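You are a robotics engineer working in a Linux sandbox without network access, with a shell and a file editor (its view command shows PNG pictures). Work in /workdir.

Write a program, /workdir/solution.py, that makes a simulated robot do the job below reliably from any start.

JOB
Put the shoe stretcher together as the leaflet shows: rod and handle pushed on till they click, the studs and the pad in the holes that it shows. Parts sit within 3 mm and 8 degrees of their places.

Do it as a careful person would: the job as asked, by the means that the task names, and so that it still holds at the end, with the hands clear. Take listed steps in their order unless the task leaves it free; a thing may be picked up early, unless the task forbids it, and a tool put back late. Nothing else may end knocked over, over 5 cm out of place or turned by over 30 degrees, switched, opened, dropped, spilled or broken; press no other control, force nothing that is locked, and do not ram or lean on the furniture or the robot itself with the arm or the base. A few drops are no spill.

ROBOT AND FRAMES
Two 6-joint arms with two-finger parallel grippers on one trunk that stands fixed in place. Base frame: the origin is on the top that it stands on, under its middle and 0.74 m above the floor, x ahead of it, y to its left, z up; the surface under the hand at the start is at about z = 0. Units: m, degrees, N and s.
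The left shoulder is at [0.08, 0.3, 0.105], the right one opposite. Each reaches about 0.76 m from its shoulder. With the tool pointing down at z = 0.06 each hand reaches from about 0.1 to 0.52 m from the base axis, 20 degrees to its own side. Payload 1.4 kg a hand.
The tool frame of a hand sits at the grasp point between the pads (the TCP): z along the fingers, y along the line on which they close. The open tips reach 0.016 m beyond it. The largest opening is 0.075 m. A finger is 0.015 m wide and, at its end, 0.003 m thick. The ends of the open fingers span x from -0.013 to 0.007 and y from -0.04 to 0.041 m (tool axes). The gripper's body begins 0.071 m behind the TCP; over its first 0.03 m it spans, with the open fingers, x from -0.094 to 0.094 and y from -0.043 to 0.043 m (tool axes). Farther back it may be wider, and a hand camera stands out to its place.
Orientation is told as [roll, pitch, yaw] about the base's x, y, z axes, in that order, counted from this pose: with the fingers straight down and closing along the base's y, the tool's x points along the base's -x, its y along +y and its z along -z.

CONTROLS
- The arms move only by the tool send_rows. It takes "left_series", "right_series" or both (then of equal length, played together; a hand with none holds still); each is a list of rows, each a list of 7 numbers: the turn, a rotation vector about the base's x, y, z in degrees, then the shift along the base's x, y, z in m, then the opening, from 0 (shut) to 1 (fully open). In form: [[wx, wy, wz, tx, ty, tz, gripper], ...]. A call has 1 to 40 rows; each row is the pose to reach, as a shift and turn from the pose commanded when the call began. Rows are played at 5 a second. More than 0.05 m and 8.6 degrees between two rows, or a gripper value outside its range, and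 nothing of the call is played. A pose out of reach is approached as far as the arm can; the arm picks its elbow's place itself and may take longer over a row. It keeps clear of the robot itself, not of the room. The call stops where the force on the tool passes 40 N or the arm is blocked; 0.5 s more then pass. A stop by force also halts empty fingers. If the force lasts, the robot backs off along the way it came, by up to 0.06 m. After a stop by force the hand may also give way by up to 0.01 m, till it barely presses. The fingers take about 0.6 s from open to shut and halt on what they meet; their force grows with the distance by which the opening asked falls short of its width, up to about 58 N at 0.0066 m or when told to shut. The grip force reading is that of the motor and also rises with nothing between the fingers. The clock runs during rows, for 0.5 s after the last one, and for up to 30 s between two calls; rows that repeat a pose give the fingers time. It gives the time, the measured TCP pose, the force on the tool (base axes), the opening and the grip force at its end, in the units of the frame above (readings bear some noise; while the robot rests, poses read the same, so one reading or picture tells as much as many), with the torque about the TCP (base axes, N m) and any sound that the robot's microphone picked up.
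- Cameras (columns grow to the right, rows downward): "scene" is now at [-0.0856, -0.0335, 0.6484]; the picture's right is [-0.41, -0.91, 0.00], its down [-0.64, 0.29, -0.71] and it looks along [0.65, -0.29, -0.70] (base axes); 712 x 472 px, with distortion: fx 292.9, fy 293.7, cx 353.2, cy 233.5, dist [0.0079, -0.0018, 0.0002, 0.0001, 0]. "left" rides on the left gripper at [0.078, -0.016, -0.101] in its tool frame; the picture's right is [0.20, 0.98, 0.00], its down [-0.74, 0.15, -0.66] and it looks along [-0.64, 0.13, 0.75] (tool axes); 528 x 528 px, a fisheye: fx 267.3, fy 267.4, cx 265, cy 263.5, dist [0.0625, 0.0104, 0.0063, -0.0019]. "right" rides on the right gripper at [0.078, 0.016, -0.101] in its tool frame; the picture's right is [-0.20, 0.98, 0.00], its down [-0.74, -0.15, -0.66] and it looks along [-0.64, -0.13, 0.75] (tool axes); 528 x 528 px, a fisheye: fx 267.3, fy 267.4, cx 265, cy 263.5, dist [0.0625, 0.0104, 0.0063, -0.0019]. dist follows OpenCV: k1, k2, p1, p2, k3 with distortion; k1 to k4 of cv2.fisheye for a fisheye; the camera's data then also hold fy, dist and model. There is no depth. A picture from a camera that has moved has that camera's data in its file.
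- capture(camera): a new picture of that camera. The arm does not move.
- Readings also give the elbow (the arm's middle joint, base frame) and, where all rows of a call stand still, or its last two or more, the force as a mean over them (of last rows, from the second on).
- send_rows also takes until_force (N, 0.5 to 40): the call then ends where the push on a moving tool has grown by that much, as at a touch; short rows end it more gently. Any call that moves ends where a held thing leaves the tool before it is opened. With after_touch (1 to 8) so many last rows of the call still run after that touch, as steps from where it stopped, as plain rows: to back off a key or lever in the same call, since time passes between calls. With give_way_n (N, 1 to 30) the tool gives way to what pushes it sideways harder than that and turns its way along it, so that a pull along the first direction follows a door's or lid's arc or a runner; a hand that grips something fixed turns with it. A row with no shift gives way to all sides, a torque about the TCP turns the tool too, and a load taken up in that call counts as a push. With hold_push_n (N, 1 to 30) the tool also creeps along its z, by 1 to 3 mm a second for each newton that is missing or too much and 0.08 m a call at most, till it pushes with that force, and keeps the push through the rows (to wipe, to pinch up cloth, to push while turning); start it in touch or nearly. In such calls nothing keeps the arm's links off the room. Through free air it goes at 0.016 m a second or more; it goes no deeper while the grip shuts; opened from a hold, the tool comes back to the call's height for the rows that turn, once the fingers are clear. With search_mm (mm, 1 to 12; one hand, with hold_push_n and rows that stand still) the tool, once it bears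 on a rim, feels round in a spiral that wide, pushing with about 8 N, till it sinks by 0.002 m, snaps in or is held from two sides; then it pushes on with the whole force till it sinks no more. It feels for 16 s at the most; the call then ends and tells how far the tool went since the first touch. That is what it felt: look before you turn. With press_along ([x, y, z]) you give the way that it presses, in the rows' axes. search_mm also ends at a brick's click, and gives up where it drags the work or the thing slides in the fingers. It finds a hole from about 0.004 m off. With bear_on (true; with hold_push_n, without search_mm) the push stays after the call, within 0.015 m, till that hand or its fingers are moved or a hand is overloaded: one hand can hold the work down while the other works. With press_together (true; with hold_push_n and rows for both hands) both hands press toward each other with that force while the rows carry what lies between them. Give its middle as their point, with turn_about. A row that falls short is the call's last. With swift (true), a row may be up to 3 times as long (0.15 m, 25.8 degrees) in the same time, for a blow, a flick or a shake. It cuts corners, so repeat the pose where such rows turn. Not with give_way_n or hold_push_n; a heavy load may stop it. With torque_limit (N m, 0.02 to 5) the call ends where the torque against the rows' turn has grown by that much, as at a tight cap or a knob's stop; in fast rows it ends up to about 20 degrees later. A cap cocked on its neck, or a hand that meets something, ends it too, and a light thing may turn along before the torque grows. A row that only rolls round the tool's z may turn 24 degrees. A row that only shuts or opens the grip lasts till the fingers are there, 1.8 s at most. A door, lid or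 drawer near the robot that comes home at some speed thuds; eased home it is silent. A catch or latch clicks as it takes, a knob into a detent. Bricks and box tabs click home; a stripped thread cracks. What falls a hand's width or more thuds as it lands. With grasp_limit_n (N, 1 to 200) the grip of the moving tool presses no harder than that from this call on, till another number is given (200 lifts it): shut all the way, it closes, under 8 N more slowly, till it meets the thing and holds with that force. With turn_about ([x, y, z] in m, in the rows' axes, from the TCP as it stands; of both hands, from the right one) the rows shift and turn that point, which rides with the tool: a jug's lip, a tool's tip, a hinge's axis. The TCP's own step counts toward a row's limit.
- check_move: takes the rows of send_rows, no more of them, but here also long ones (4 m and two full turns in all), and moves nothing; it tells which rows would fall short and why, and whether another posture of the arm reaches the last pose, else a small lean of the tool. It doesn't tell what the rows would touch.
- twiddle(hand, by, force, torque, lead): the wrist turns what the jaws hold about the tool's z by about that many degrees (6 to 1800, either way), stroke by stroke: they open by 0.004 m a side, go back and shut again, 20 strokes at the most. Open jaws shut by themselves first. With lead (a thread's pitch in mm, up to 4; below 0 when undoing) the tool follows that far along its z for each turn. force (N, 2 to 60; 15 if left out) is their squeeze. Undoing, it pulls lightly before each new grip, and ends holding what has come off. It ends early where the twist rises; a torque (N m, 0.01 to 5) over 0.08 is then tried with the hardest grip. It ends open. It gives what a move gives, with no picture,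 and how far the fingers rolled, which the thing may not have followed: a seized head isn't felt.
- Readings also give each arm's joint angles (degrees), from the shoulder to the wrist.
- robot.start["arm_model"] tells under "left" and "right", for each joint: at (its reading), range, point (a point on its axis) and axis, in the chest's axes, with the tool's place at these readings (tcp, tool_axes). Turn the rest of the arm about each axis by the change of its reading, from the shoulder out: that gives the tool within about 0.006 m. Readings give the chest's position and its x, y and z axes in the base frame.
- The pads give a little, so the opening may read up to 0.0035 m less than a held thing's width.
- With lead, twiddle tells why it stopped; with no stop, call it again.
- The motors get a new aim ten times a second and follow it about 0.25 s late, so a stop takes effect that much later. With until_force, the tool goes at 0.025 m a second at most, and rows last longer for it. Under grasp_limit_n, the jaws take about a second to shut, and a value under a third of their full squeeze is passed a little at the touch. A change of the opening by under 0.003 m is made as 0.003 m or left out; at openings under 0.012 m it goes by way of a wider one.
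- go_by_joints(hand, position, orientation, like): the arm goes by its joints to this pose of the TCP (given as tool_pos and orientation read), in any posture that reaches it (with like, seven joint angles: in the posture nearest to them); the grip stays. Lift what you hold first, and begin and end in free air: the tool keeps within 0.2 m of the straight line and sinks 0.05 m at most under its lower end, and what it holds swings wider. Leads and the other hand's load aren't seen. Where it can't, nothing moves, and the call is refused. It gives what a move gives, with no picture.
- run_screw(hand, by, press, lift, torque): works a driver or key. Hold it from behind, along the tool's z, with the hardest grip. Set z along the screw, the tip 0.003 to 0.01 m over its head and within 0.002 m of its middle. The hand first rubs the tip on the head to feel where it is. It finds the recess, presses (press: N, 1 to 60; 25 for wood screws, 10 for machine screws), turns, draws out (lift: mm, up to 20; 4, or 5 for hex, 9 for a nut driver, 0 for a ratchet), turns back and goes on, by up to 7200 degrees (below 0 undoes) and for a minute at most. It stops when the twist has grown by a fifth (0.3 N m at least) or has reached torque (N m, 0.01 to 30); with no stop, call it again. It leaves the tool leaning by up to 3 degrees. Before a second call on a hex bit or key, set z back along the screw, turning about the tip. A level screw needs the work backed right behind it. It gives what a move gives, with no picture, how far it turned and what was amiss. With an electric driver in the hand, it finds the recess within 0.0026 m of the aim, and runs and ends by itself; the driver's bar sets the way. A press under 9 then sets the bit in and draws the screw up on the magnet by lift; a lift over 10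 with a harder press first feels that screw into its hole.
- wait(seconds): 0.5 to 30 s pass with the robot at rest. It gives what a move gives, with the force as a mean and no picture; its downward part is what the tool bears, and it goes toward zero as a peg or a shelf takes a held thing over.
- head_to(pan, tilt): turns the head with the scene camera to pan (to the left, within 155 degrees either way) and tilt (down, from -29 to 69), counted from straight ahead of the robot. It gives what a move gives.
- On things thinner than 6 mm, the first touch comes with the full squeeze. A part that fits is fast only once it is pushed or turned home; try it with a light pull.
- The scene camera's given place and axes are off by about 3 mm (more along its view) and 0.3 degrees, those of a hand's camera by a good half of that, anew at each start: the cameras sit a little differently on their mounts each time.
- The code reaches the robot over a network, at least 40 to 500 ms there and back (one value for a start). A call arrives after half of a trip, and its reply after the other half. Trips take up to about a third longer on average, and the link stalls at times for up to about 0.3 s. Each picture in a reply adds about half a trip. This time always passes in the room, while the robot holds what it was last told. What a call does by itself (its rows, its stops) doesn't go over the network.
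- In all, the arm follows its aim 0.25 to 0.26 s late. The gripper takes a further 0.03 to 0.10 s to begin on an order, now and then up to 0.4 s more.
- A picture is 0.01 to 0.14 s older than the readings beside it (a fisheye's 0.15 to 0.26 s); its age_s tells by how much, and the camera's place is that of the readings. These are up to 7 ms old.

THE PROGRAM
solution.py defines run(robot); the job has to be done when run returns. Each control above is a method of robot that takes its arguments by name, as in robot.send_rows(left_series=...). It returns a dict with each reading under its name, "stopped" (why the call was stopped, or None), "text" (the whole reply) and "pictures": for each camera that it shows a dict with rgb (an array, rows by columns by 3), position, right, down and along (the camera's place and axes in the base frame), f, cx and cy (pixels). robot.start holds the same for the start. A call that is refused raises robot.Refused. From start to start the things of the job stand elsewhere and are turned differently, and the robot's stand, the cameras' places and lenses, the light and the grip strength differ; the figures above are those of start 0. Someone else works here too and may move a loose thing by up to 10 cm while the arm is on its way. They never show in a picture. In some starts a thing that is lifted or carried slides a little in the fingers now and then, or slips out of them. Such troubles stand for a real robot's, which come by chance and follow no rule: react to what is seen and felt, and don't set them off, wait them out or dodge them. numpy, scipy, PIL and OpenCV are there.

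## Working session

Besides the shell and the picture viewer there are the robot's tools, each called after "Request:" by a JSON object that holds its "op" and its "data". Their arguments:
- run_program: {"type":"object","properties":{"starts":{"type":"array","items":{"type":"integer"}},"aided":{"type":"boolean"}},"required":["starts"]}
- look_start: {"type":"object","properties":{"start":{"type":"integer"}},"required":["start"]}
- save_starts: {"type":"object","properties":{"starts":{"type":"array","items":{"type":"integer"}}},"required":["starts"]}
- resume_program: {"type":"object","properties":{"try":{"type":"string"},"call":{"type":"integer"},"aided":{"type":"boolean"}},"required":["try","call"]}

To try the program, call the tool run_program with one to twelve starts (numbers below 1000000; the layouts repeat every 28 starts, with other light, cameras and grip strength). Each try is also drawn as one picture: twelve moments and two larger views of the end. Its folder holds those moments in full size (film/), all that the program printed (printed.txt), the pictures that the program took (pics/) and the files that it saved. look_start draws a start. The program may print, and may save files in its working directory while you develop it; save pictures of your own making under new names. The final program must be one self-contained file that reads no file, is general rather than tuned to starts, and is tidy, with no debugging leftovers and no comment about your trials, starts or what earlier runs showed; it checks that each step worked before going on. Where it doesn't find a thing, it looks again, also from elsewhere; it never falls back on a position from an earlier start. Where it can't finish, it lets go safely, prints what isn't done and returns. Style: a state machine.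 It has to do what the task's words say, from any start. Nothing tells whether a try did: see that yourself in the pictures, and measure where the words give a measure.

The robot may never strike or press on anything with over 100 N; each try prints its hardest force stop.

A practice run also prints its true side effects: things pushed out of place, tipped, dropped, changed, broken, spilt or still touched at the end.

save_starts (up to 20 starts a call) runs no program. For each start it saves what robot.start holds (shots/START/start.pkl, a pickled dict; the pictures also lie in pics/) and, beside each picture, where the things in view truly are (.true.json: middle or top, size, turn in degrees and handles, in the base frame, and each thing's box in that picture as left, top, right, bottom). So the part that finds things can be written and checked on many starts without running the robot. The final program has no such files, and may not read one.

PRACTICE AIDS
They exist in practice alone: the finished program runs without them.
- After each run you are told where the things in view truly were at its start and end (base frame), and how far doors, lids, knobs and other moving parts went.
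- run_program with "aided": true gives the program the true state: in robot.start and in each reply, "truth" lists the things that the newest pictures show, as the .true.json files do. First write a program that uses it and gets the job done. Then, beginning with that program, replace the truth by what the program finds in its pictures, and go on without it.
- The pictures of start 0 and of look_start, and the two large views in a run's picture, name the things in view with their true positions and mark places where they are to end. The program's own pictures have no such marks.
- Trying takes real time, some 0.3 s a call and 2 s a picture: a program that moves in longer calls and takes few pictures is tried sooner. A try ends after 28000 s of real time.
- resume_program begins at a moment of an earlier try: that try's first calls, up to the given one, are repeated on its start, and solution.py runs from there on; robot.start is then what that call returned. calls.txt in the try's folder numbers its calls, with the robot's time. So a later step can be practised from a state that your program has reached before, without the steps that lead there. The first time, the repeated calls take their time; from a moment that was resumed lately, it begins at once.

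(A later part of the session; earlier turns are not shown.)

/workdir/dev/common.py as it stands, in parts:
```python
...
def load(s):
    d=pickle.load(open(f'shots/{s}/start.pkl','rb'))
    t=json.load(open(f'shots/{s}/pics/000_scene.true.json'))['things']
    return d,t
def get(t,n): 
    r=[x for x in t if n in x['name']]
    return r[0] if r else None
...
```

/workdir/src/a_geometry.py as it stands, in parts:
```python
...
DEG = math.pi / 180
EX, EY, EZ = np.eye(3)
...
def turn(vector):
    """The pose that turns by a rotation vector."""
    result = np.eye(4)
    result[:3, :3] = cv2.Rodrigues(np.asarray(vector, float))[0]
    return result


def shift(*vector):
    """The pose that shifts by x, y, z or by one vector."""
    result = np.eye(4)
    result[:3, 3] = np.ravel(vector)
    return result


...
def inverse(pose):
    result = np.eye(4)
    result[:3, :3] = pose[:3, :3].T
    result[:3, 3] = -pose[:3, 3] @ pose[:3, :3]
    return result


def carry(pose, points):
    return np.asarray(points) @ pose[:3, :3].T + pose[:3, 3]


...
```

```bash
cd /workdir && cat dev/hooks.py dev/xl.py dev/build.py dev/load.py dev/m.py dev/common.py; for i in 1 2 3 4; do echo "--- x$i"; cat dev/x$i.py; done
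```

```text
# ---- dev hooks
import pickle, time, os, sys, traceback
np.set_printoptions(suppress=True, linewidth=200, precision=1)
DEV = dict(n=0, calls=0, truth=[], save=True)
TRUE_NAME = dict(toe='toe block', heel='heel block', rod='stretcher rod', spacer='spacer', handle='handle', pad='instep pad', stud1='stud', stud2='stud', stud3='stud', rack='rack')
CENTRE = dict(toe=(-.076, 0, -.002), heel=(.0273, 0, -.001), rod=(.0715, 0, 0), spacer=(.02, 0, 0), handle=(.0165, 0, 0), pad=(-.0005, 0, 0), stud1=(-.001, 0, 0), stud2=(-.001, 0, 0), stud3=(-.001, 0, 0), rack=(0, 0, .012))
def true_centre(w, name):
    c = carry(w.pose(name), CENTRE[name])
    t = [np.array(x['centre']) for x in DEV['truth'] if TRUE_NAME[name] in x['name']]
    return (c, min(t, key=lambda p: np.linalg.norm(p - c))) if t else (c, None)
def truth_err(w, name, ref='toe'):
    c, t = true_centre(w, name)
    if t is None: return 'n/a'
    R = w.pose('toe')[:3, :3]
    return str((c - t) @ R * 1e3)
def overlay(w, pic, k=2):
    im = cv2.resize(np.ascontiguousarray(pic.raw[..., ::-1].astype(np.uint8)), None, fx=k, fy=k, interpolation=cv2.INTER_CUBIC)
    cam = w.camera_pose(pic)
    for o in w.outlines(pic, [b.name for b in w.known()] + ['left', 'right']):
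        off, sure = w.measure(pic, o, np.zeros((len(o.points), len(w.cov))), 2.5)
        for p, a, s in zip(pic.pixels(carry(inverse(cam), o.points)), off, sure):
            cv2.circle(im, tuple(int(round(v * k + (k - 1) / 2)) for v in p), 1 if k > 1 else 0, (0, 255, 0) if s > 0 and abs(a) < 1 else (0, 255, 255) if s > 0 else (0, 0, 255), -1)
    return im[::-1, ::-1] if pic.fisheye else im
class Spy:
    def __init__(s, robot):
        s.r = robot; s.start = robot.start; s.Refused = robot.Refused
        DEV['truth'] = robot.start.get('truth', [])
    def __getattr__(s, name):
        def f(**k):
            DEV['calls'] += 1
            r = getattr(s.r, name)(**k)
            if r.get('truth'): DEV['truth'] = r['truth']; DEV['truth_call'] = DEV['calls']
            if name != 'capture':
                odd = [l for l in r['text'].splitlines() if not l.startswith(('clock', 'left_', 'right_', 'chest', 'head', 'truth', 'left joints allow', 'right joints allow'))]
                if odd or r['stopped']: print('   [%d] %s stopped=%s %s' % (DEV['calls'], name, r['stopped'], ' | '.join(odd)[:400]), [k for k in r if not k.startswith(('left_', 'right_', 'chest', 'head', 'clock', 'text', 'stopped', 'pictures', 'truth'))])
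            else: DEV['last_capture'] = r
            return r
        return f
_look = Job.look
def look(self, camera, *a, **k):
    before = pickle.dumps((self.world.snapshot(), dict(self.world.joints), dict(self.world.opening), dict(self.world.colours)))
    r = _look(self, camera, *a, **k)
    DEV['n'] += 1
    print('  look %d [%d] %s' % (DEV['n'], DEV['calls'], camera), ' '.join('%s %.2f/%d' % (n, *v) for n, v in r.items() if v[1] > 5))
    if DEV['save']:
        cv2.imwrite('o%03d.jpg' % DEV['n'], overlay(self.world, self.picture), [1, 85])
        pickle.dump(dict(before=before, after=self.world.snapshot(), joints=dict(self.world.joints), mount=self.world.mount, camera=camera, reply=DEV['last_capture']), open('p%03d.pkl' % DEV['n'], 'wb'))
    return r
Job.look = look
def checkpoint(job, tag):
    w = job.world
    state = dict(snap=w.snapshot(), joints=w.joints, opening=w.opening, mount=w.mount, colours=w.colours, mr=w.mount_readings,
                 rig={k: v for k, v in job.rig.__dict__.items() if k not in ('robot', 'world', 'reply')},
                 job={k: v for k, v in job.__dict__.items() if k not in ('rig', 'world', 'picture') and not callable(v)}, calls=DEV['calls'], n=DEV['n'])
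    pickle.dump(state, open('ck_%s.pkl' % tag, 'wb'))
    print('CHECKPOINT', tag, 'call', DEV['calls'])
def resumed(robot, path):
    state = pickle.load(open(path, 'rb'))
    spy = Spy(robot)
    spy.start = dict(robot.start, pictures=pickle.load(open('/workdir/shots/0/start.pkl', 'rb'))['pictures'])
    first = pickle.load(open('/workdir/shots/0/start.pkl', 'rb'))
    spy.start = dict(first, **{k: v for k, v in spy.start.items() if k != 'pictures'})
    job = Job(spy); w = job.world
    w.restore(state['snap']); w.joints, w.opening, w.mount, w.colours = state['joints'], state['opening'], state['mount'], state['colours']
    w.mount_readings = state['mr']
    job.rig.__dict__.update(state['rig']); job.__dict__.update(state['job'])
    DEV.update(calls=state['calls'], n=state['n'])
    return job
def seat_error(w, name):
    rel = inverse(w.pose('toe') @ PARTS[name].seat) @ w.pose(name)
    return 'at %s tilt %s' % (rel[:3, 3] / MM, rel[1:3, 0] / DEG)
def goal_for(job, side, name, x, z=0, y=0):
    w = job.world
    seat = w.pose('toe') @ PARTS[name].seat @ shift(x, y, z)
    tool = seat @ job.grip
    part = tool @ w.relative(name, side)
    fix = turn(np.cross(part[:3, 0], seat[:3, 0]))
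    return shift(seat[:3, 3]) @ fix @ shift(-part[:3, 3]) @ tool
def report(job, name, tag=''):
    w = job.world
    print(tag, seat_error(w, name), 'err', truth_err(w, name), 'toe', truth_err(w, 'toe'), 'toe on board', w.relative('toe', 'board')[:3, 3] / MM, '%.1f' % (heading(w.relative('toe', 'board')[:3, 0]) / DEG), 'F', job.rig.reply['right_ft_force'], job.rig.reply['left_ft_force'])
def tr(name):
    return [{k: v for k, v in t.items() if k not in ('box', 'name', 'size')} for t in DEV['truth'] if TRUE_NAME[name] in t['name']]
def release(job, side, name, loose):
    w, rig = job.world, job.rig
    rig.set_opening(side, min(PARTS[name].width + .012, MAX_OPENING))
    w.attach(name, 'toe')
    rig.move(side, backed_off(w.pose(side), .04))
    w.place(name, 'toe', PARTS[name].seat if loose is None else w.bodies[name].local, spread(.5, [1, .3, .3]) if loose is None else loose)
    w.loosen('toe', 2 * FLAT)
    job.look(side); report(job, name, 'released'); print(tr(name), tr('toe'))
def fetch(job, side, name):
    w = job.world
    cost, pick, mount = plan_mount(w, side, name)
    job.grip = inverse(w.pose('toe') @ PARTS[name].seat @ shift(PARTS[name].short * EX)) @ mount
    job.pick(side, name, pick)
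    print('picked', truth_err(w, name), tr(name))
def align(job, side, name):
    w, rig, e = job.world, job.rig, PARTS[name].entry
    goal = lambda *a: goal_for(job, side, name, *a)
    rig.travel(side, rig.joints_for(side, goal(e + .025) if PARTS[name].standing else goal(e + .02, .025)))
    job.look(side); report(job, name)
    for x in (.010, .004, .004):
        rig.settle(side, goal(e + x))
        job.look(side); report(job, name); print(tr(name))
def unhold(job):
    w, rig, side = job.world, job.rig, job.holder
    rig.set_opening(side, MAX_OPENING)
    q = w.joints[side]
    rig.play({side: list(np.linspace(rig.aim[side], q, 5)[1:])})
    rig.move(side, shift(.02 * EZ) @ backed_off(w.pose(side), .05))
    job.holder = None
def resolve_heel(job):
    w, pic = job.world, job.picture
    centre = carry(w.pose('heel'), (.0275, 0, 0)) * [1, 1, 0] + MAT_HEIGHT * EZ
    ranked = rank_poses(w, pic, 'heel', [turn(EZ * a * DEG) @ shift(-0.0275, 0, 0.024) for a in range(0, 360, 15)], grid(centre, .025, .003), .003)
    snap = w.snapshot(); res = []
    for score, pose in ranked[:8]:
        w.place('heel', None, pose, FLAT * [1, 1, 8, 3, 3, 1])
        r = w.fit(pic, ['heel'])['heel']
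        res.append((r[0], w.pose('heel'))); print('  hyp %.0f yaw %.0f -> %.0f share %.2f/%d' % (score, heading(pose[:3, 0]) / DEG, heading(w.pose('heel')[:3, 0]) / DEG, *r))
        w.restore(snap)
    w.place('heel', None, max(res, key=lambda e: e[0])[1], FLAT * [1, 1, 4, 3, 3, 1])
_goal_for = goal_for
def goal_for(job, side, name, x, z=0, y=0):
    if name in ('heel', 'handle'):
        return job.world.pose('toe') @ PARTS[name].seat @ shift(x, y, z) @ inverse(job.world.relative(name, side))
    return _goal_for(job, side, name, x, z, y)
def push(job, side, name, top, stop=True):
    w, rig, other = job.world, job.rig, job.holder
    q0 = dict(w.joints); axis = w.pose('toe')[:3, 0]; mouth = w.pose(name)[:3, 3]
    tips = carry(w.pose(other), TIP_LENGTH * EZ); t0 = {s: w.pose(s) for s in SIDES}
    rest = dict(rig.aim)
    def aims(f):
        return {side: rest[side] + w.true_chain(side, q0[side]).torques(-f * axis, mouth) / STIFFNESS,
                other: rest[other] + w.true_chain(other, q0[other]).torques(f * axis, tips) / STIFFNESS}
    f0 = 0; rig.heard.clear()
    for f in list(range(3, top + 1, 3)) + [0]:
        if f and stop and any(rig.heard): continue
        n = 1 + int(abs(f - f0) / 1.5)
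        fs = list(np.linspace(f0, f, n + 1)[1:]) + [f]; f0 = f
        rig.play({s: [aims(k)[s] for k in fs] for s in SIDES})
        R = w.pose('toe')[:3, :3]
        print(f, *[x for s in (side, other) for x in (s, (w.pose(s)[:3, 3] - t0[s][:3, 3]) @ R / MM, turn_between(t0[s], w.pose(s)) @ R / DEG, np.array(rig.reply[s + '_ft_force']) @ R)])
    w.loosen('toe', 2 * FLAT); w.loosen_arm(side, .3)
    job.look(side); report(job, name, 'pushed'); print(tr(name), tr('toe'))
import sys,glob
order=sorted(glob.glob('/workdir/src/[a-f]*.py'),key=lambda f:f.replace('b_','b1_').replace('c_','c1_'))
text=''.join(open(f).read() for f in order)
for extra in sys.argv[1:]:
    text+='\n\n'+open('/workdir/dev/'+extra+'.py').read()
open('/workdir/solution.py','w').write(text)
compile(text,'solution.py','exec')
print(len(text.splitlines()),'lines')
import sys,glob,pickle,json,time,os
sys.path.insert(0,'/workdir/dev')
for _f in sorted(glob.glob('/workdir/src/[a-f]*.py'),key=lambda f:f.replace('b_','b1_').replace('c_','c1_')): exec(compile(open(_f).read(),_f,'exec'))
from common import pk,bgr,mont,lab,crop,get
from common import load as load_start
np.set_printoptions(suppress=True,linewidth=200,precision=2)
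def overlay(w,pic,names=None,k=2,show=('rack',)):
    im=cv2.resize(np.ascontiguousarray(pic.raw[...,::-1].astype(np.uint8)),None,fx=k,fy=k,interpolation=cv2.INTER_CUBIC)
    cam=w.camera_pose(pic)
    for o in w.outlines(pic,names or [b.name for b in w.known()]+['left','right']):
        off,sure=w.measure(pic,o,np.zeros((len(o.points),len(w.cov))),2.5)
        for p,a,s in zip(pic.pixels(carry(inverse(cam),o.points)),off,sure):
            cv2.circle(im,tuple(int(round(v*k+(k-1)/2)) for v in p),1 if k>1 else 0,(0,255,0) if s>0 and abs(a)<1 else (0,255,255) if s>0 else (0,0,255),-1)
    for n,so,P in w.placed_solids(pic.camera):
        if so.colour is None and n in show:
            for p in pic.pixels(carry(inverse(cam)@P,so.outline(carry(inverse(P),cam[:3,3]),.008)[0])):cv2.circle(im,tuple(int(round(v*k+(k-1)/2)) for v in p),0,(255,0,255),-1)
    return im[::-1,::-1] if pic.fisheye else im
UP=frame(EZ,-EX,(0,0,0))
def seed(w,truth):
    b=get(truth,'board');w.place('board',None,shift(*b['centre'][:2],.009)@turn(EZ*b['yaw']*DEG),[0,0,.5*DEG,3*MM,3*MM,0])
    flat=[.1*DEG,.1*DEG,1*DEG,1*MM,1*MM,.1*MM]
    w.place('rack','board',shift(0,-.09,0),flat);w.place('toe','board',shift(-.069,.0405,.024),flat)
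    h=get(truth,'heel');w.place('heel',None,shift(*h['centre'][:2],.033)@turn(EZ*h['yaw']*DEG)@shift(-.0275,0,0),[0]*6);w.attach('heel','board');w.place('heel','board',w.bodies['heel'].local,np.array(flat)*[1,1,2,2,2,1])
    s=[.5*DEG]*3+[1*MM,1*MM,.5*MM]
    w.place('rod','rack',shift(-.0865,-.009,.024),s);w.place('spacer','rack',shift(.115,-.009,.026),s);w.place('handle','rack',shift(.222,.015,.025),s)
    for i,u in enumerate((-.26,-.212,-.164)):w.place('stud%d'%(i+1),'rack',shift(u,-.03,.0235)@UP,s)
    w.place('pad','rack',shift(-.235,.03,.0235)@UP,s)
import sys,glob,cv2,numpy as np
sys.path.insert(0,'/workdir/dev')
from common import mont,lab
run=glob.glob('/workdir/runs/%03d_*'%int(sys.argv[1]))[0]
ids=[int(a) for a in sys.argv[2:]]
n=1 if len(ids)==1 else 2 if len(ids)<=4 else 3 if len(ids)<=9 else 4
size={1:1056,2:800,3:560,4:420}[n]
ims=[]
for i in ids:
    im=cv2.imread(run+'/o%03d.jpg'%i);k=size/im.shape[1]
    ims.append(lab(cv2.resize(im,None,fx=k,fy=k,interpolation=cv2.INTER_AREA),i))
mont(ims,n,'/workdir/v/a.png')
import json,pickle,numpy as np,cv2
def project(cam,P):
    P=np.asarray(P,float).reshape(-1,3)-np.asarray(cam['position'])
    x=P@np.asarray(cam['right']);y=P@np.asarray(cam['down']);z=P@np.asarray(cam['along'])
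    k=cam['dist']
    if cam['model']=='fisheye':
        r=np.hypot(x,y);th=np.arctan2(r,z);t2=th*th
        td=th*(1+t2*(k[0]+t2*(k[1]+t2*(k[2]+t2*k[3]))))
        s=td/np.maximum(r,1e-12);a=x*s;b=y*s
    else:
        a=x/z;b=y/z;r2=a*a+b*b;d=1+r2*(k[0]+r2*(k[1]+r2*k[4]))
        a,b=a*d+2*k[2]*a*b+k[3]*(r2+2*a*a),b*d+k[2]*(r2+2*b*b)+2*k[3]*a*b
    return np.c_[cam['f']*a+cam['cx'],cam['fy']*b+cam['cy']]
def warp(cam,img,O,U,V,ur,vr,res):
    u=np.arange(ur[0],ur[1],res);v=np.arange(vr[0],vr[1],res)
    uu,vv=np.meshgrid(u,v)
    P=np.asarray(O)+uu[...,None]*np.asarray(U)+vv[...,None]*np.asarray(V)
    px=project(cam,P).reshape(len(v),len(u),2).astype(np.float32)
    return cv2.remap(img,px[...,0],px[...,1],cv2.INTER_CUBIC)
def load(s):
    d=pickle.load(open(f'shots/{s}/start.pkl','rb'))
    t=json.load(open(f'shots/{s}/pics/000_scene.true.json'))['things']
    return d,t
def get(t,n): 
    r=[x for x in t if n in x['name']]
    return r[0] if r else None
def pk(f): return pickle.load(open(f,'rb'))
def bgr(c): return np.ascontiguousarray(c['rgb'][...,::-1])
def mont(ims,n,f='v/a.png'):
    h=max(i.shape[0] for i in ims);w=max(i.shape[1] for i in ims)
    ims=[cv2.copyMakeBorder(i if i.ndim==3 else cv2.cvtColor(i,cv2.COLOR_GRAY2BGR),0,h-i.shape[0],0,w-i.shape[1],cv2.BORDER_CONSTANT) for i in ims]
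    while len(ims)%n: ims.append(np.zeros_like(ims[0]))
    cv2.imwrite(f,np.vstack([np.hstack(ims[i:i+n]) for i in range(0,len(ims),n)]))
def lab(im,t):
    im=np.ascontiguousarray(im);cv2.putText(im,str(t),(3,15),0,.5,(0,255,255),1);return im
def crop(im,x0,y0,x1,y1,k=3):
    return cv2.resize(im[y0:y1,x0:x1],None,fx=k,fy=k,interpolation=cv2.INTER_CUBIC)
--- x1
def run(robot):
    job = Job(Spy(robot)); w = job.world; rig = job.rig
    job.survey()
    job.hold_toe('left')
    print('hold', w.opening['left'], truth_err(w, 'toe'), w.relative('left', 'toe')[:3, 3] / MM)
    checkpoint(job, 'held')
    cost, pick, mount = plan_mount(w, 'right', 'rod')
    job.grip = inverse(w.pose('toe') @ PARTS['rod'].seat) @ mount
    job.pick('right', 'rod', pick)
    goal = lambda *a: goal_for(job, 'right', 'rod', *a)
    rig.travel('right', rig.joints_for('right', goal(.04, .025)))
    job.look('right'); report(job, 'rod')
    for x in (.030, .025, .025):
        rig.settle('right', goal(x))
        job.look('right'); report(job, 'rod')
    checkpoint(job, 'aligned')
    for x in (.016, .008, -.002):
        rig.glide('right', goal(x))
        w.loosen('toe', .5 * FLAT); w.loosen('rod', spread(.3, .2))
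        job.look('right'); report(job, 'rod', x)
    checkpoint(job, 'entered')
--- x2
def run(robot):
    job = resumed(robot, '/workdir/runs/012_start6/ck_entered.pkl'); w = job.world; rig = job.rig
    q0 = dict(w.joints); axis = w.pose('toe')[:3, 0]; mouth = w.pose('toe')[:3, 3]
    tips = carry(w.pose('left'), TIP_LENGTH * EZ); t0 = {s: w.pose(s) for s in SIDES}
    rest = dict(rig.aim)
    def aims(f):
        return {'right': rest['right'] + w.true_chain('right', q0['right']).torques(-f * axis, mouth) / STIFFNESS,
                'left': rest['left'] + w.true_chain('left', q0['left']).torques(f * axis, tips) / STIFFNESS}
    f0 = 0
    for f in (3, 6, 9, 12, 15, 18, 21, 24, 27, 30, 15, 0):
        n = 1 + int(abs(f - f0) / 1.5)
        fs = list(np.linspace(f0, f, n + 1)[1:]) + [f]; f0 = f
        rig.play({s: [aims(k)[s] for k in fs] for s in SIDES})
        R = w.pose('toe')[:3, :3]
        print(f, *[x for s in ('right', 'left') for x in (s, (w.pose(s)[:3, 3] - t0[s][:3, 3]) @ R / MM, turn_between(t0[s], w.pose(s)) @ R / DEG, np.array(rig.reply[s + '_ft_force']) @ R)])
        if f in (12, 30, 0):
            w.loosen('toe', FLAT); w.loosen_arm('right', .3)
            job.look('right'); report(job, 'rod', f)
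    checkpoint(job, 'pushed')
--- x3
def run(robot):
    job = resumed(robot, '/workdir/runs/013_start6/ck_pushed.pkl'); w = job.world; rig = job.rig
    unhold(job)
    release(job, 'right', 'rod', None)
    checkpoint(job, 'rod')
    fetch(job, 'right', 'spacer')
    align(job, 'right', 'spacer')
    checkpoint(job, 'aligned')
    for x in (.108, .09, .05, 0):
        rig.glide('right', goal_for(job, 'right', 'spacer', x), .002)
        w.loosen('toe', FLAT)
        job.look('right'); report(job, 'spacer', x); print(tr('spacer'), tr('toe'))
    checkpoint(job, 'entered')
--- x4
def run(robot):
    job = resumed(robot, '/workdir/runs/016_start6/ck_spacer.pkl'); w = job.world; rig = job.rig
    fetch(job, 'right', 'heel')
    job.hold_toe('left')
    align(job, 'right', 'heel')
    checkpoint(job, 'aligned')
    for x in (.066, .04, 0):
        rig.glide('right', goal_for(job, 'right', 'heel', x, .001), .002)
        w.loosen('toe', FLAT)
        job.look('right'); report(job, 'heel', x); print(tr('heel'), tr('toe'))
    push(job, 'right', 'heel', 9)
    release(job, 'right', 'heel', None)
    checkpoint(job, 'heel')
    fetch(job, 'right', 'handle')
    align(job, 'right', 'handle')
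    checkpoint(job, 'aligned2')
    for x in (.012, 0):
        rig.glide('right', goal_for(job, 'right', 'handle', x), .002)
        w.loosen('toe', FLAT)
        job.look('right'); report(job, 'handle', x); print(tr('handle'), tr('toe'))
    checkpoint(job, 'entered')
    push(job, 'right', 'handle', 33)
    unhold(job)
    release(job, 'right', 'handle', None)
    checkpoint(job, 'handle')
```

View /workdir/start0/pics/000_scene.png

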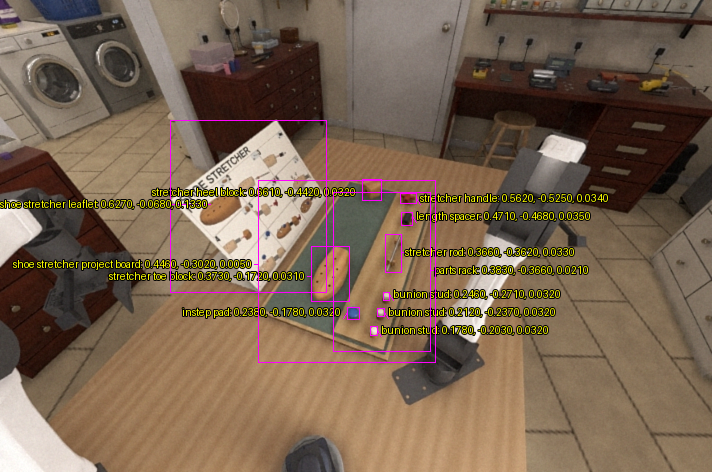

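```bash
cd /workdir && cat > dev/t22.py <<'EOF'
exec(open('/workdir/dev/load.py').read())
for s in range(28):
    d,t=load_start(s)
    b=get(t,'board');B=shift(*b['centre'][:2],.009)@turn(EZ*b['yaw']*DEG)
    h=get(t,'heel');toe=get(t,'toe');lf=get(t,'leaflet')
    hh=carry(inverse(B),h['centre']) if h else None
    print(s,'board',np.round(b['centre'][:2],3),round(b['yaw']),'toe',np.round(toe['centre'][:2],3) if toe else None,'heel',np.round(h['centre'][:2],3) if h else None,np.round(hh[:2],3) if h else None,round((h['yaw']-b['yaw']+180)%360-180) if h else None,'L',np.round(d['left_tool_pos'],2),'R',np.round(d['right_tool_pos'],2))
EOF
python3 dev/t22.py; cat dev/t19.py; ls runs; cat runs/017*/printed.txt | cut -c1-260 | tail -70
```

```text
0 board [ 0.45 -0.3 ] -45 toe [ 0.37 -0.17] heel [ 0.66 -0.44] [0.25 0.05] -35 L [0.4  0.3  0.12] R [ 0.19 -0.63  0.12]
1 board [ 0.43 -0.17] -50 toe [ 0.37 -0.04] heel [ 0.64 -0.33] [0.26 0.06] -158 L [0.4  0.3  0.12] R [ 0.4  -0.3   0.12]
2 board [ 0.35 -0.22] -47 toe [ 0.28 -0.09] heel [ 0.6  -0.36] [0.28 0.09] 178 L [0.4  0.3  0.12] R [ 0.4  -0.3   0.12]
3 board [ 0.3  -0.35] -90 toe [ 0.34 -0.21] heel [ 0.35 -0.63] [0.28 0.05] -73 L [0.4  0.3  0.11] R [ 0.4  -0.3   0.12]
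4 board [0.5  0.05] 0 toe [0.36 0.09] heel [0.72 0.12] [0.22 0.07] -45 L [0.3  0.24 0.13] R [ 0.4  -0.3   0.13]
5 board [ 0.39 -0.11] -45 toe [0.32 0.02] heel [ 0.61 -0.28] [0.28 0.04] -48 L [0.39 0.22 0.15] R [ 0.4  -0.3   0.12]
6 board [ 0.42 -0.21] -45 toe [ 0.35 -0.08] heel [ 0.65 -0.31] [0.23 0.09] 54 L [0.4  0.3  0.11] R [ 0.4  -0.3   0.12]
7 board [0.49 0.02] -7 toe [0.35 0.07] heel [0.78 0.07] [0.28 0.08] -129 L [0.39 0.22 0.14] R [ 0.4  -0.3   0.12]
8 board [ 0.46 -0.18] -45 toe [ 0.38 -0.05] heel [ 0.69 -0.32] [0.27 0.06] -110 L [0.4  0.3  0.12] R [ 0.4  -0.3   0.12]
9 board [ 0.47 -0.32] -44 toe [ 0.39 -0.19] heel [ 0.69 -0.41] [0.22 0.09] -164 L [0.4  0.3  0.12] R [ 0.19 -0.63  0.12]
10 board [ 0.39 -0.18] -45 toe [ 0.32 -0.05] heel [ 0.59 -0.33] [0.26 0.03] 112 L [0.4  0.3  0.12] R [ 0.4  -0.3   0.12]
11 board [ 0.42 -0.2 ] -45 toe [ 0.35 -0.07] heel [ 0.67 -0.34] [0.27 0.08] -154 L [0.4  0.3  0.12] R [ 0.4  -0.3   0.13]
12 board [0.5  0.05] 0 toe [0.36 0.09] heel [0.73 0.09] [0.23 0.04] 0 L [0.39 0.22 0.13] R [ 0.4  -0.3   0.12]
13 board [ 0.39 -0.25] -47 toe [ 0.32 -0.12] heel [ 0.63 -0.4 ] [0.27 0.08] -46 L [0.39 0.3  0.12] R [ 0.4  -0.3   0.12]
14 board [0.48 0.02] -7 toe [0.34 0.07] heel [0.74 0.08] [0.25 0.1 ] 172 L [0.39 0.22 0.12] R [ 0.4  -0.3   0.12]
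15 board [ 0.39 -0.24] -44 toe [ 0.31 -0.11] heel [ 0.59 -0.42] [0.27 0.02] 85 L [0.4  0.3  0.11] R [ 0.4  -0.3   0.12]
16 board [ 0.41 -0.19] -44 toe [ 0.33 -0.07] heel [ 0.69 -0.32] [0.29 0.11] 53 L [0.4  0.3  0.11] R [ 0.4  -0.3   0.12]
17 board [ 0.3  -0.34] -90 toe [ 0.34 -0.2 ] heel [ 0.4  -0.58] [0.24 0.1 ] -69 L [0.4  0.3  0.11] R [ 0.4  -0.3   0.12]
18 board [ 0.39 -0.25] -45 toe [ 0.32 -0.12] heel [ 0.61 -0.34] [0.22 0.09] -60 L [0.4  0.3  0.11] R [ 0.4  -0.3   0.12]
19 board [ 0.42 -0.28] -45 toe [ 0.35 -0.15] heel [ 0.63 -0.39] [0.22 0.07] -95 L [0.4  0.3  0.12] R [ 0.19 -0.63  0.12]
20 board [0.4  0.05] 0 toe [0.26 0.09] heel [0.68 0.17] [0.28 0.12] 76 L [0.38 0.22 0.13] R [ 0.39 -0.3   0.13]
21 board [ 0.45 -0.31] -44 toe [ 0.38 -0.18] heel [ 0.66 -0.48] [0.27 0.03] -171 L [0.4  0.3  0.12] R [ 0.4  -0.3   0.12]
22 board [ 0.38 -0.25] -48 toe [ 0.31 -0.11] heel [ 0.61 -0.37] [0.25 0.1 ] -32 L [0.4  0.3  0.12] R [ 0.4  -0.3   0.12]
23 board [ 0.46 -0.19] -48 toe [ 0.4  -0.06] heel [ 0.66 -0.38] [0.27 0.02] 98 L [0.4  0.3  0.12] R [ 0.4  -0.3   0.12]
24 board [ 0.3  -0.35] -90 toe [ 0.34 -0.21] heel [ 0.37 -0.61] [0.26 0.07] 20 L [0.4  0.3  0.11] R [ 0.4  -0.3   0.12]
25 board [0.4  0.05] 0 toe [0.26 0.09] heel [0.69 0.13] [0.29 0.08] 128 L [0.39 0.22 0.13] R [ 0.4  -0.3   0.13]
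26 board [ 0.45 -0.32] -46 toe [ 0.38 -0.19] heel [ 0.69 -0.44] [0.25 0.09] 173 L [0.39 0.3  0.12] R [ 0.19 -0.63  0.12]
27 board [0.4  0.05] 0 toe [0.26 0.09] heel [0.67 0.11] [0.27 0.06] 158 L [0.39 0.22 0.13] R [ 0.4  -0.3   0.13]
exec(open('dev/load.py').read())
def truth_world(s):
    d,t=load_start(s)
    for c in ('left','right'):
        for x in json.load(open(f'shots/{s}/pics/000_{c}.true.json'))['things']:
            if not get(t,x['name']): t.append(x)
    w=World(d)
    if not get(t,'heel'): print(s,'no heel');return None
    seed(w,t);l=get(t,'leaflet')
    if l: w.place('leaflet',None,shift(*l['centre'][:2],0)@turn(EZ*l['yaw']*DEG),[0]*6)
    return w
def describe(w,side,tool):
    q=w.joints_for(side,tool);z=tool[:3,2]
    return 'tilt%3.0f q%s'%(math.acos(-z[2])/DEG,np.round(q/DEG).astype(int))
if __name__=='__main__':
  for s in map(int,sys.argv[1:]) if sys.argv[1:] else range(28):
    w=truth_world(s)
    if w is None: continue
    B=w.pose('board');t0=time.time()
    print('==',s,'yaw %.0f'%(heading(B[:3,0])/DEG),'heel rel yaw %.0f'%(heading(w.relative('heel','board')[:3,0])/DEG))
    for side in SIDES:
        ig=(OTHER[side],OTHER[side]+' arm')
        h=plan_hold(w,side,ig)
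        row=['hold '+('%.1f'%h[0] if h else '-')]
        snap=w.snapshot()
        for n in PARTS:
            p=plan_mount(w,side,n,ig)
            row.append(n+' '+('%.1f'%p[0] if p else '-'))
            if p and len(sys.argv)>1: print('   ',side,n,describe(w,side,p[1]),describe(w,side,p[2]))
            w.place(n,'toe',PARTS[n].seat,[0]*6)
        w.restore(snap)
        if h and len(sys.argv)>1: print('   ',side,'hold',describe(w,side,h[1]))
        print('  ',side,' '.join(row),'t %.1f'%(time.time()-t0))
003_start2
004_start2
005_start2
006_start2
007_start0
008_start0
009_start0
010_start6
011_start6
012_start6
013_start6
014_start6
015_start6
016_start6
017_start6
018_start6
  look 58 [139] right board 0.86/85 rack 0.00/66 leaflet 1.00/47 heel 0.62/108 rod 0.47/88 spacer 0.30/50 handle 0.94/17
0.04 at [69.2  7.5  2.8] tilt [-1.9  5.7] err [-2.  -6.1  1. ] toe [ 5.1 -0.9 -0.6] toe on board [-85.5  39.5  23. ] -4.6 F [3.4, -5.6, -2.1] [0.1, 0.1, 12.2]
[{'centre': [0.489, -0.231, 0.035], 'yaw': -51.0, 'tilt': 4, 'foot_top_z': [0.01, 0.06]}] [{'centre': [0.335, -0.066, 0.031], 'yaw': -47.0, 'tilt': 90, 'foot_top_z': [0.009, 0.053]}]
  look 59 [141] right board 0.99/83 rack 0.02/63 leaflet 1.00/47 toe 0.00/61 heel 0.69/109 rod 0.05/64 spacer 0.32/69 handle 1.00/17
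0 at [46.4  3.9  4.2] tilt [-3.6  8.3] err [-3.2 -6.   0.9] toe [10.3 -2.8 -1.6] toe on board [-86.1  37.5  23.2] -4.4 F [9.1, -7.5, 0.6] [-2.2, 0.9, 14.4]
[{'centre': [0.47, -0.218, 0.038], 'yaw': -53.0, 'tilt': 6, 'foot_top_z': [0.012, 0.064]}] [{'centre': [0.331, -0.062, 0.032], 'yaw': -49.0, 'tilt': 89, 'foot_top_z': [0.009, 0.055]}]
3 right [-2.2 -0.1 -0. ] [0.  0.3 0.2] [12.8  1.6 -0.5] left [0.2 1.  0.6] [0.1 0.  0.2] [-3.8 -1.2 13.9]
6 right [-3.4 -0.3 -0.8] [-0.1  0.5  0.3] [15.1 -1.2 -0.5] left [0.9 1.7 1. ] [ 0.3 -0.1  0.3] [-11.    0.6  14.1]
9 right [-4.6 -0.5 -1. ] [-0.2  0.8  0.5] [17.3  0.3  0.3] left [1.2 2.7 1.4] [ 0.4 -0.2  0.4] [-12.5  -0.1  12.2]
0 right [-2.5 -0.6 -0.1] [-0.1  0.5  0.3] [10.1  1.3 -1.1] left [-1.2 -0.2  0. ] [-0.1  0.5  0. ] [-2.6 -0.5 13. ]
  look 60 [146] right board 0.99/83 rack 0.02/63 leaflet 1.00/47 toe 0.00/64 heel 0.70/108 rod 0.19/62 spacer 0.33/69 handle 0.95/19
pushed at [45.7  2.5  3.1] tilt [-3.8  7.8] err [-2.1 -5.5  1.1] toe [10.2 -3.1 -1.4] toe on board [-87.6  37.9  23.5] -4.0 F [7.5, -6.9, -1.1] [-2.0, 1.6, 13.0]
[{'centre': [0.467, -0.216, 0.037], 'yaw': -52.0, 'tilt': 5, 'foot_top_z': [0.012, 0.063]}] [{'centre': [0.33, -0.061, 0.032], 'yaw': -48.0, 'tilt': 89, 'foot_top_z': [0.009, 0.055]}]
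  look 61 [149] right board 1.00/104 rack 0.00/76 leaflet 0.86/59 toe 0.74/68 heel 0.10/115 spacer 0.78/40 handle 0.94/31 right 0.89/112
released at [ 0.6 -0.3  0.1] tilt [0.  0.2] err [-56.4  -6.   -0.2] toe [ 2.2 -5.4 -0.7] toe on board [-95.5  37.7  23.4] -2.8 F [0.8, -1.4, -1.0] [-2.6, 2.0, 13.0]
[{'centre': [0.469, -0.216, 0.032], 'yaw': -52.0, 'tilt': 0, 'foot_top_z': [0.009, 0.055]}] [{'centre': [0.33, -0.061, 0.031], 'yaw': 133.0, 'tilt': 90, 'foot_top_z': [0.009, 0.053]}]
CHECKPOINT heel call 149
  look 62 [152] right board 0.55/157 rack 0.82/88 handle 0.99/89 right 1.00/111
  look 63 [154] right board 0.48/153 rack 0.42/88 handle 0.98/101 right 1.00/111
  look 64 [156] right board 0.58/108 rack 0.44/84 handle 0.98/109 right 1.00/111
  look 65 [158] right board 1.00/64 rack 0.46/80 handle 1.00/89 right 1.00/111
   approach miss [-1.3  0.  -0.2] [-0.2 -0.4 -0. ]
  look 66 [160] right board 1.00/63 rack 0.47/80 handle 1.00/87 right 1.00/111
   approach miss [ 0.8 -0.5 -0. ] [0.  0.2 0.2]
   closed 0.053 50.1
  look 67 [163] right board 0.48/143 rack 0.36/98 handle 1.00/107
picked [-1.  -8.2  0. ] [{'centre': [0.538, -0.434, 0.056], 'yaw': 169.0, 'tilt': 91, 'foot_top_z': [0.046, 0.065]}]
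  look 68 [165] right board 0.99/114 rack 0.00/74 leaflet 1.00/49 heel 0.10/111 rod 0.00/24 handle 1.00/105
 at [45.8  2.9 31.6] tilt [0.3 0.1] err [ 1.  -5.9  0.1] toe [ 0.1 -5.2 -0.6] toe on board [-97.6  37.7  23.4] -2.9 F [-1.4, -0.8, 0.7] [-0.9, 1.9, 12.0]
  look 69 [167] right board 0.86/104 rack 0.00/72 leaflet 1.00/47 heel 0.19/64 rod 0.00/17 handle 0.70/105
 at [46.5  5.8 26.2] tilt [-1.1  5.3] err [-0.  -5.1 -3.3] toe [-0.7 -6.4 -0.5] toe on board [-97.8  37.3  23.6] -2.9 F [-2.6, -1.1, 7.6] [-0.6, 0.7, 12.3]
[{'centre': [0.493, -0.236, 0.064], 'yaw': 62.0, 'tilt': 91, 'foot_top_z': [0.053, 0.075]}]
  look 70 [169] right board 1.00/85 rack 0.06/63 leaflet 0.97/39 heel 0.04/85 spacer 0.00/11
 at [ 26.6  -1.2 -15.3] tilt [-0.5 -1.3] err n/a toe [-0.7 -6.5 -0.5] toe on board [-97.8  37.3  23.7] -2.9 F [1.0, -0.5, 3.9] [-1.3, 0.8, 11.8]
[]
  look 71 [171] right board 1.00/87 rack 0.02/66 leaflet 1.00/43 heel 0.01/93 spacer 0.00/45
 at [ 14.7  -5.  -10.7] tilt [ 0.8 -3.1] err n/a toe [-0.7 -6.5 -0.5] toe on board [-97.8  37.3  23.7] -2.8 F [-1.3, -0.6, -0.4] [-1.0, 1.1, 12.7]
[]
CHECKPOINT aligned2 call 171
  look 72 [173] right board 0.99/91 rack 0.01/69 leaflet 1.00/44 heel 0.17/88 spacer 0.63/62
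0.012 at [10.1 -8.  -6.2] tilt [-0.5 -0.7] err [-4.  -5.9 -9.2] toe [ 0.2 -4.9 -0.7] toe on board [-96.8  39.5  23.6] -2.3 F [2.7, -0.8, 0.7] [-1.6, 1.0, 12.0]
[{'centre': [0.465, -0.219, 0.036], 'yaw': 133.0, 'tilt': 143, 'foot_top_z': [0.017, 0.055]}] [{'centre': [0.331, -0.061, 0.031], 'yaw': -144.0, 'tilt': 90, 'foot_top_z': [0.009, 0.053]}]
  look 73 [175] right board 1.00/93 rack 0.03/70 leaflet 1.00/48 heel 0.71/112 spacer 0.65/51
0 at [ -5.3 -10.   -3.6] tilt [-0.8  0.5] err [-5.2 -5.  -9.7] toe [ 5.8 -2.1 -0.2] toe on board [-90.3  43.2  23.8] -2.0 F [2.2, -2.4, -0.1] [-1.5, 1.7, 12.8]
[{'centre': [0.461, -0.212, 0.039], 'yaw': 133.0, 'tilt': 142, 'foot_top_z': [0.02, 0.058]}] [{'centre': [0.332, -0.061, 0.031], 'yaw': -150.0, 'tilt': 90, 'foot_top_z': [0.009, 0.053]}]
CHECKPOINT entered call 175
3 right [-0.9  0.3 -0.3] [ 0.1  0.2 -0.1] [5.2 0.  0.3] left [0.9 1.4 0.6] [ 0.2 -0.2  0.2] [-3.1  0.3 13.7]
6 right [-2.1  0.6 -0.7] [ 0.1  0.4 -0. ] [ 6.3 -1.2  0.6] left [1.5 2.3 0.9] [ 0.4 -0.4  0.3] [-9.1  0.4 14.4]
9 right [-3.4  0.6 -1. ] [0.1 0.7 0.1] [ 9.6 -1.9  0.7] left [2.4 2.5 1.4] [ 0.6 -0.6  0.4] [-10.4   1.   12.3]
12 right [-4.4  1.9 -1.1] [ 0.2  1.  -0.1] [11.9 -2.6  1.2] left [3.2 4.1 2.1] [ 0.7 -0.8  0.5] [-14.6   1.1  13.2]
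15 right [-5.4  2.9 -1.3] [ 0.5  1.1 -0. ] [13.6  0.3  1.1] left [3.9 4.9 2.2] [ 0.9 -0.9  0.6] [-17.2   1.   12.6]
18 right [-6.1  3.4 -1.4] [ 0.6  1.3 -0.2] [18.   0.3  1.3] left [4.9 5.6 2.6] [ 1.  -1.2  0.6] [-19.4   1.3  13. ]
21 right [-7.3  4.5 -1.8] [ 1.   1.5 -0.2] [20.6 -0.9  1.5] left [6.2 6.1 3.2] [ 1.2 -1.5  0.8] [-22.3   1.5  10.8]
24 right [-8.2  4.6 -2. ] [ 1.2  1.6 -0.1] [23.   1.   1.1] left [6.9 6.9 3.9] [ 1.4 -1.7  0.8] [-23.9   0.3  12.4]
27 right [-9.3  5.2 -2. ] [ 1.3  1.8 -0.1] [25.3  0.9  1.7] left [8.5 7.2 4.3] [ 1.5 -2.1  1.3] [-27.1   0.1  11.1]
   [185] send_rows stopped=stopped in row 4 (left hand): the arm was blocked (hand on something outside); the commanded pose is now the measured one stops so far: 1 | stopped in row 4 (left hand): the arm was blocked (hand on something outside); the commanded 
Traceback (most recent call last):
  File "solution.py", line 1474, in run
    push(job, 'right', 'handle', 33)
    ~~~~^^^^^^^^^^^^^^^^^^^^^^^^^^^^
  File "solution.py", line 1446, in push
    rig.play({s: [aims(k)[s] for k in fs] for s in SIDES})
    ~~~~~~~~^^^^^^^^^^^^^^^^^^^^^^^^^^^^^^^^^^^^^^^^^^^^^^
  File "solution.py", line 1007, in play
    raise Trouble(f"a move was stopped: {self.reply['stopped']}")
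<run_path>.Trouble: a move was stopped: stopped in row 4 (left hand): the arm was blocked (hand on something outside); the commanded pose is now the measured one
```

```bash
cd /workdir && python3 dev/m.py 17 54 55 56 57 && cp v/a.png v/b.png && python3 dev/m.py 17 58 59 61 68; ls runs/017*; ls runs/016*
```

```text
calls.txt
ck_aligned.pkl
ck_aligned2.pkl
ck_entered.pkl
ck_heel.pkl
film
film.png
o040.jpg
o041.jpg
o042.jpg
o043.jpg
o044.jpg
o045.jpg
o046.jpg
o047.jpg
o048.jpg
o049.jpg
o050.jpg
o051.jpg
o052.jpg
o053.jpg
o054.jpg
o055.jpg
o056.jpg
o057.jpg
o058.jpg
o059.jpg
o060.jpg
o061.jpg
o062.jpg
o063.jpg
o064.jpg
o065.jpg
o066.jpg
o067.jpg
o068.jpg
o069.jpg
o070.jpg
o071.jpg
o072.jpg
o073.jpg
p040.pkl
p041.pkl
p042.pkl
p043.pkl
p044.pkl
p045.pkl
p046.pkl
p047.pkl
p048.pkl
p049.pkl
p050.pkl
p051.pkl
p052.pkl
p053.pkl
p054.pkl
p055.pkl
p056.pkl
p057.pkl
p058.pkl
p059.pkl
p060.pkl
p061.pkl
p062.pkl
p063.pkl
p064.pkl
p065.pkl
p066.pkl
p067.pkl
p068.pkl
p069.pkl
p070.pkl
p071.pkl
p072.pkl
p073.pkl
pics
printed.txt
solution.py
calls.txt
ck_aligned.pkl
ck_heel.pkl
ck_spacer.pkl
film
film.png
o037.jpg
o038.jpg
o039.jpg
o040.jpg
o041.jpg
o042.jpg
o043.jpg
o044.jpg
o045.jpg
o046.jpg
o047.jpg
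o048.jpg
o049.jpg
o050.jpg
o051.jpg
o052.jpg
o053.jpg
o054.jpg
o055.jpg
p037.pkl
p038.pkl
p039.pkl
p040.pkl
p041.pkl
p042.pkl
p043.pkl
p044.pkl
p045.pkl
p046.pkl
p047.pkl
p048.pkl
p049.pkl
p050.pkl
p051.pkl
p052.pkl
p053.pkl
p054.pkl
p055.pkl
pics
printed.txt
solution.py
```

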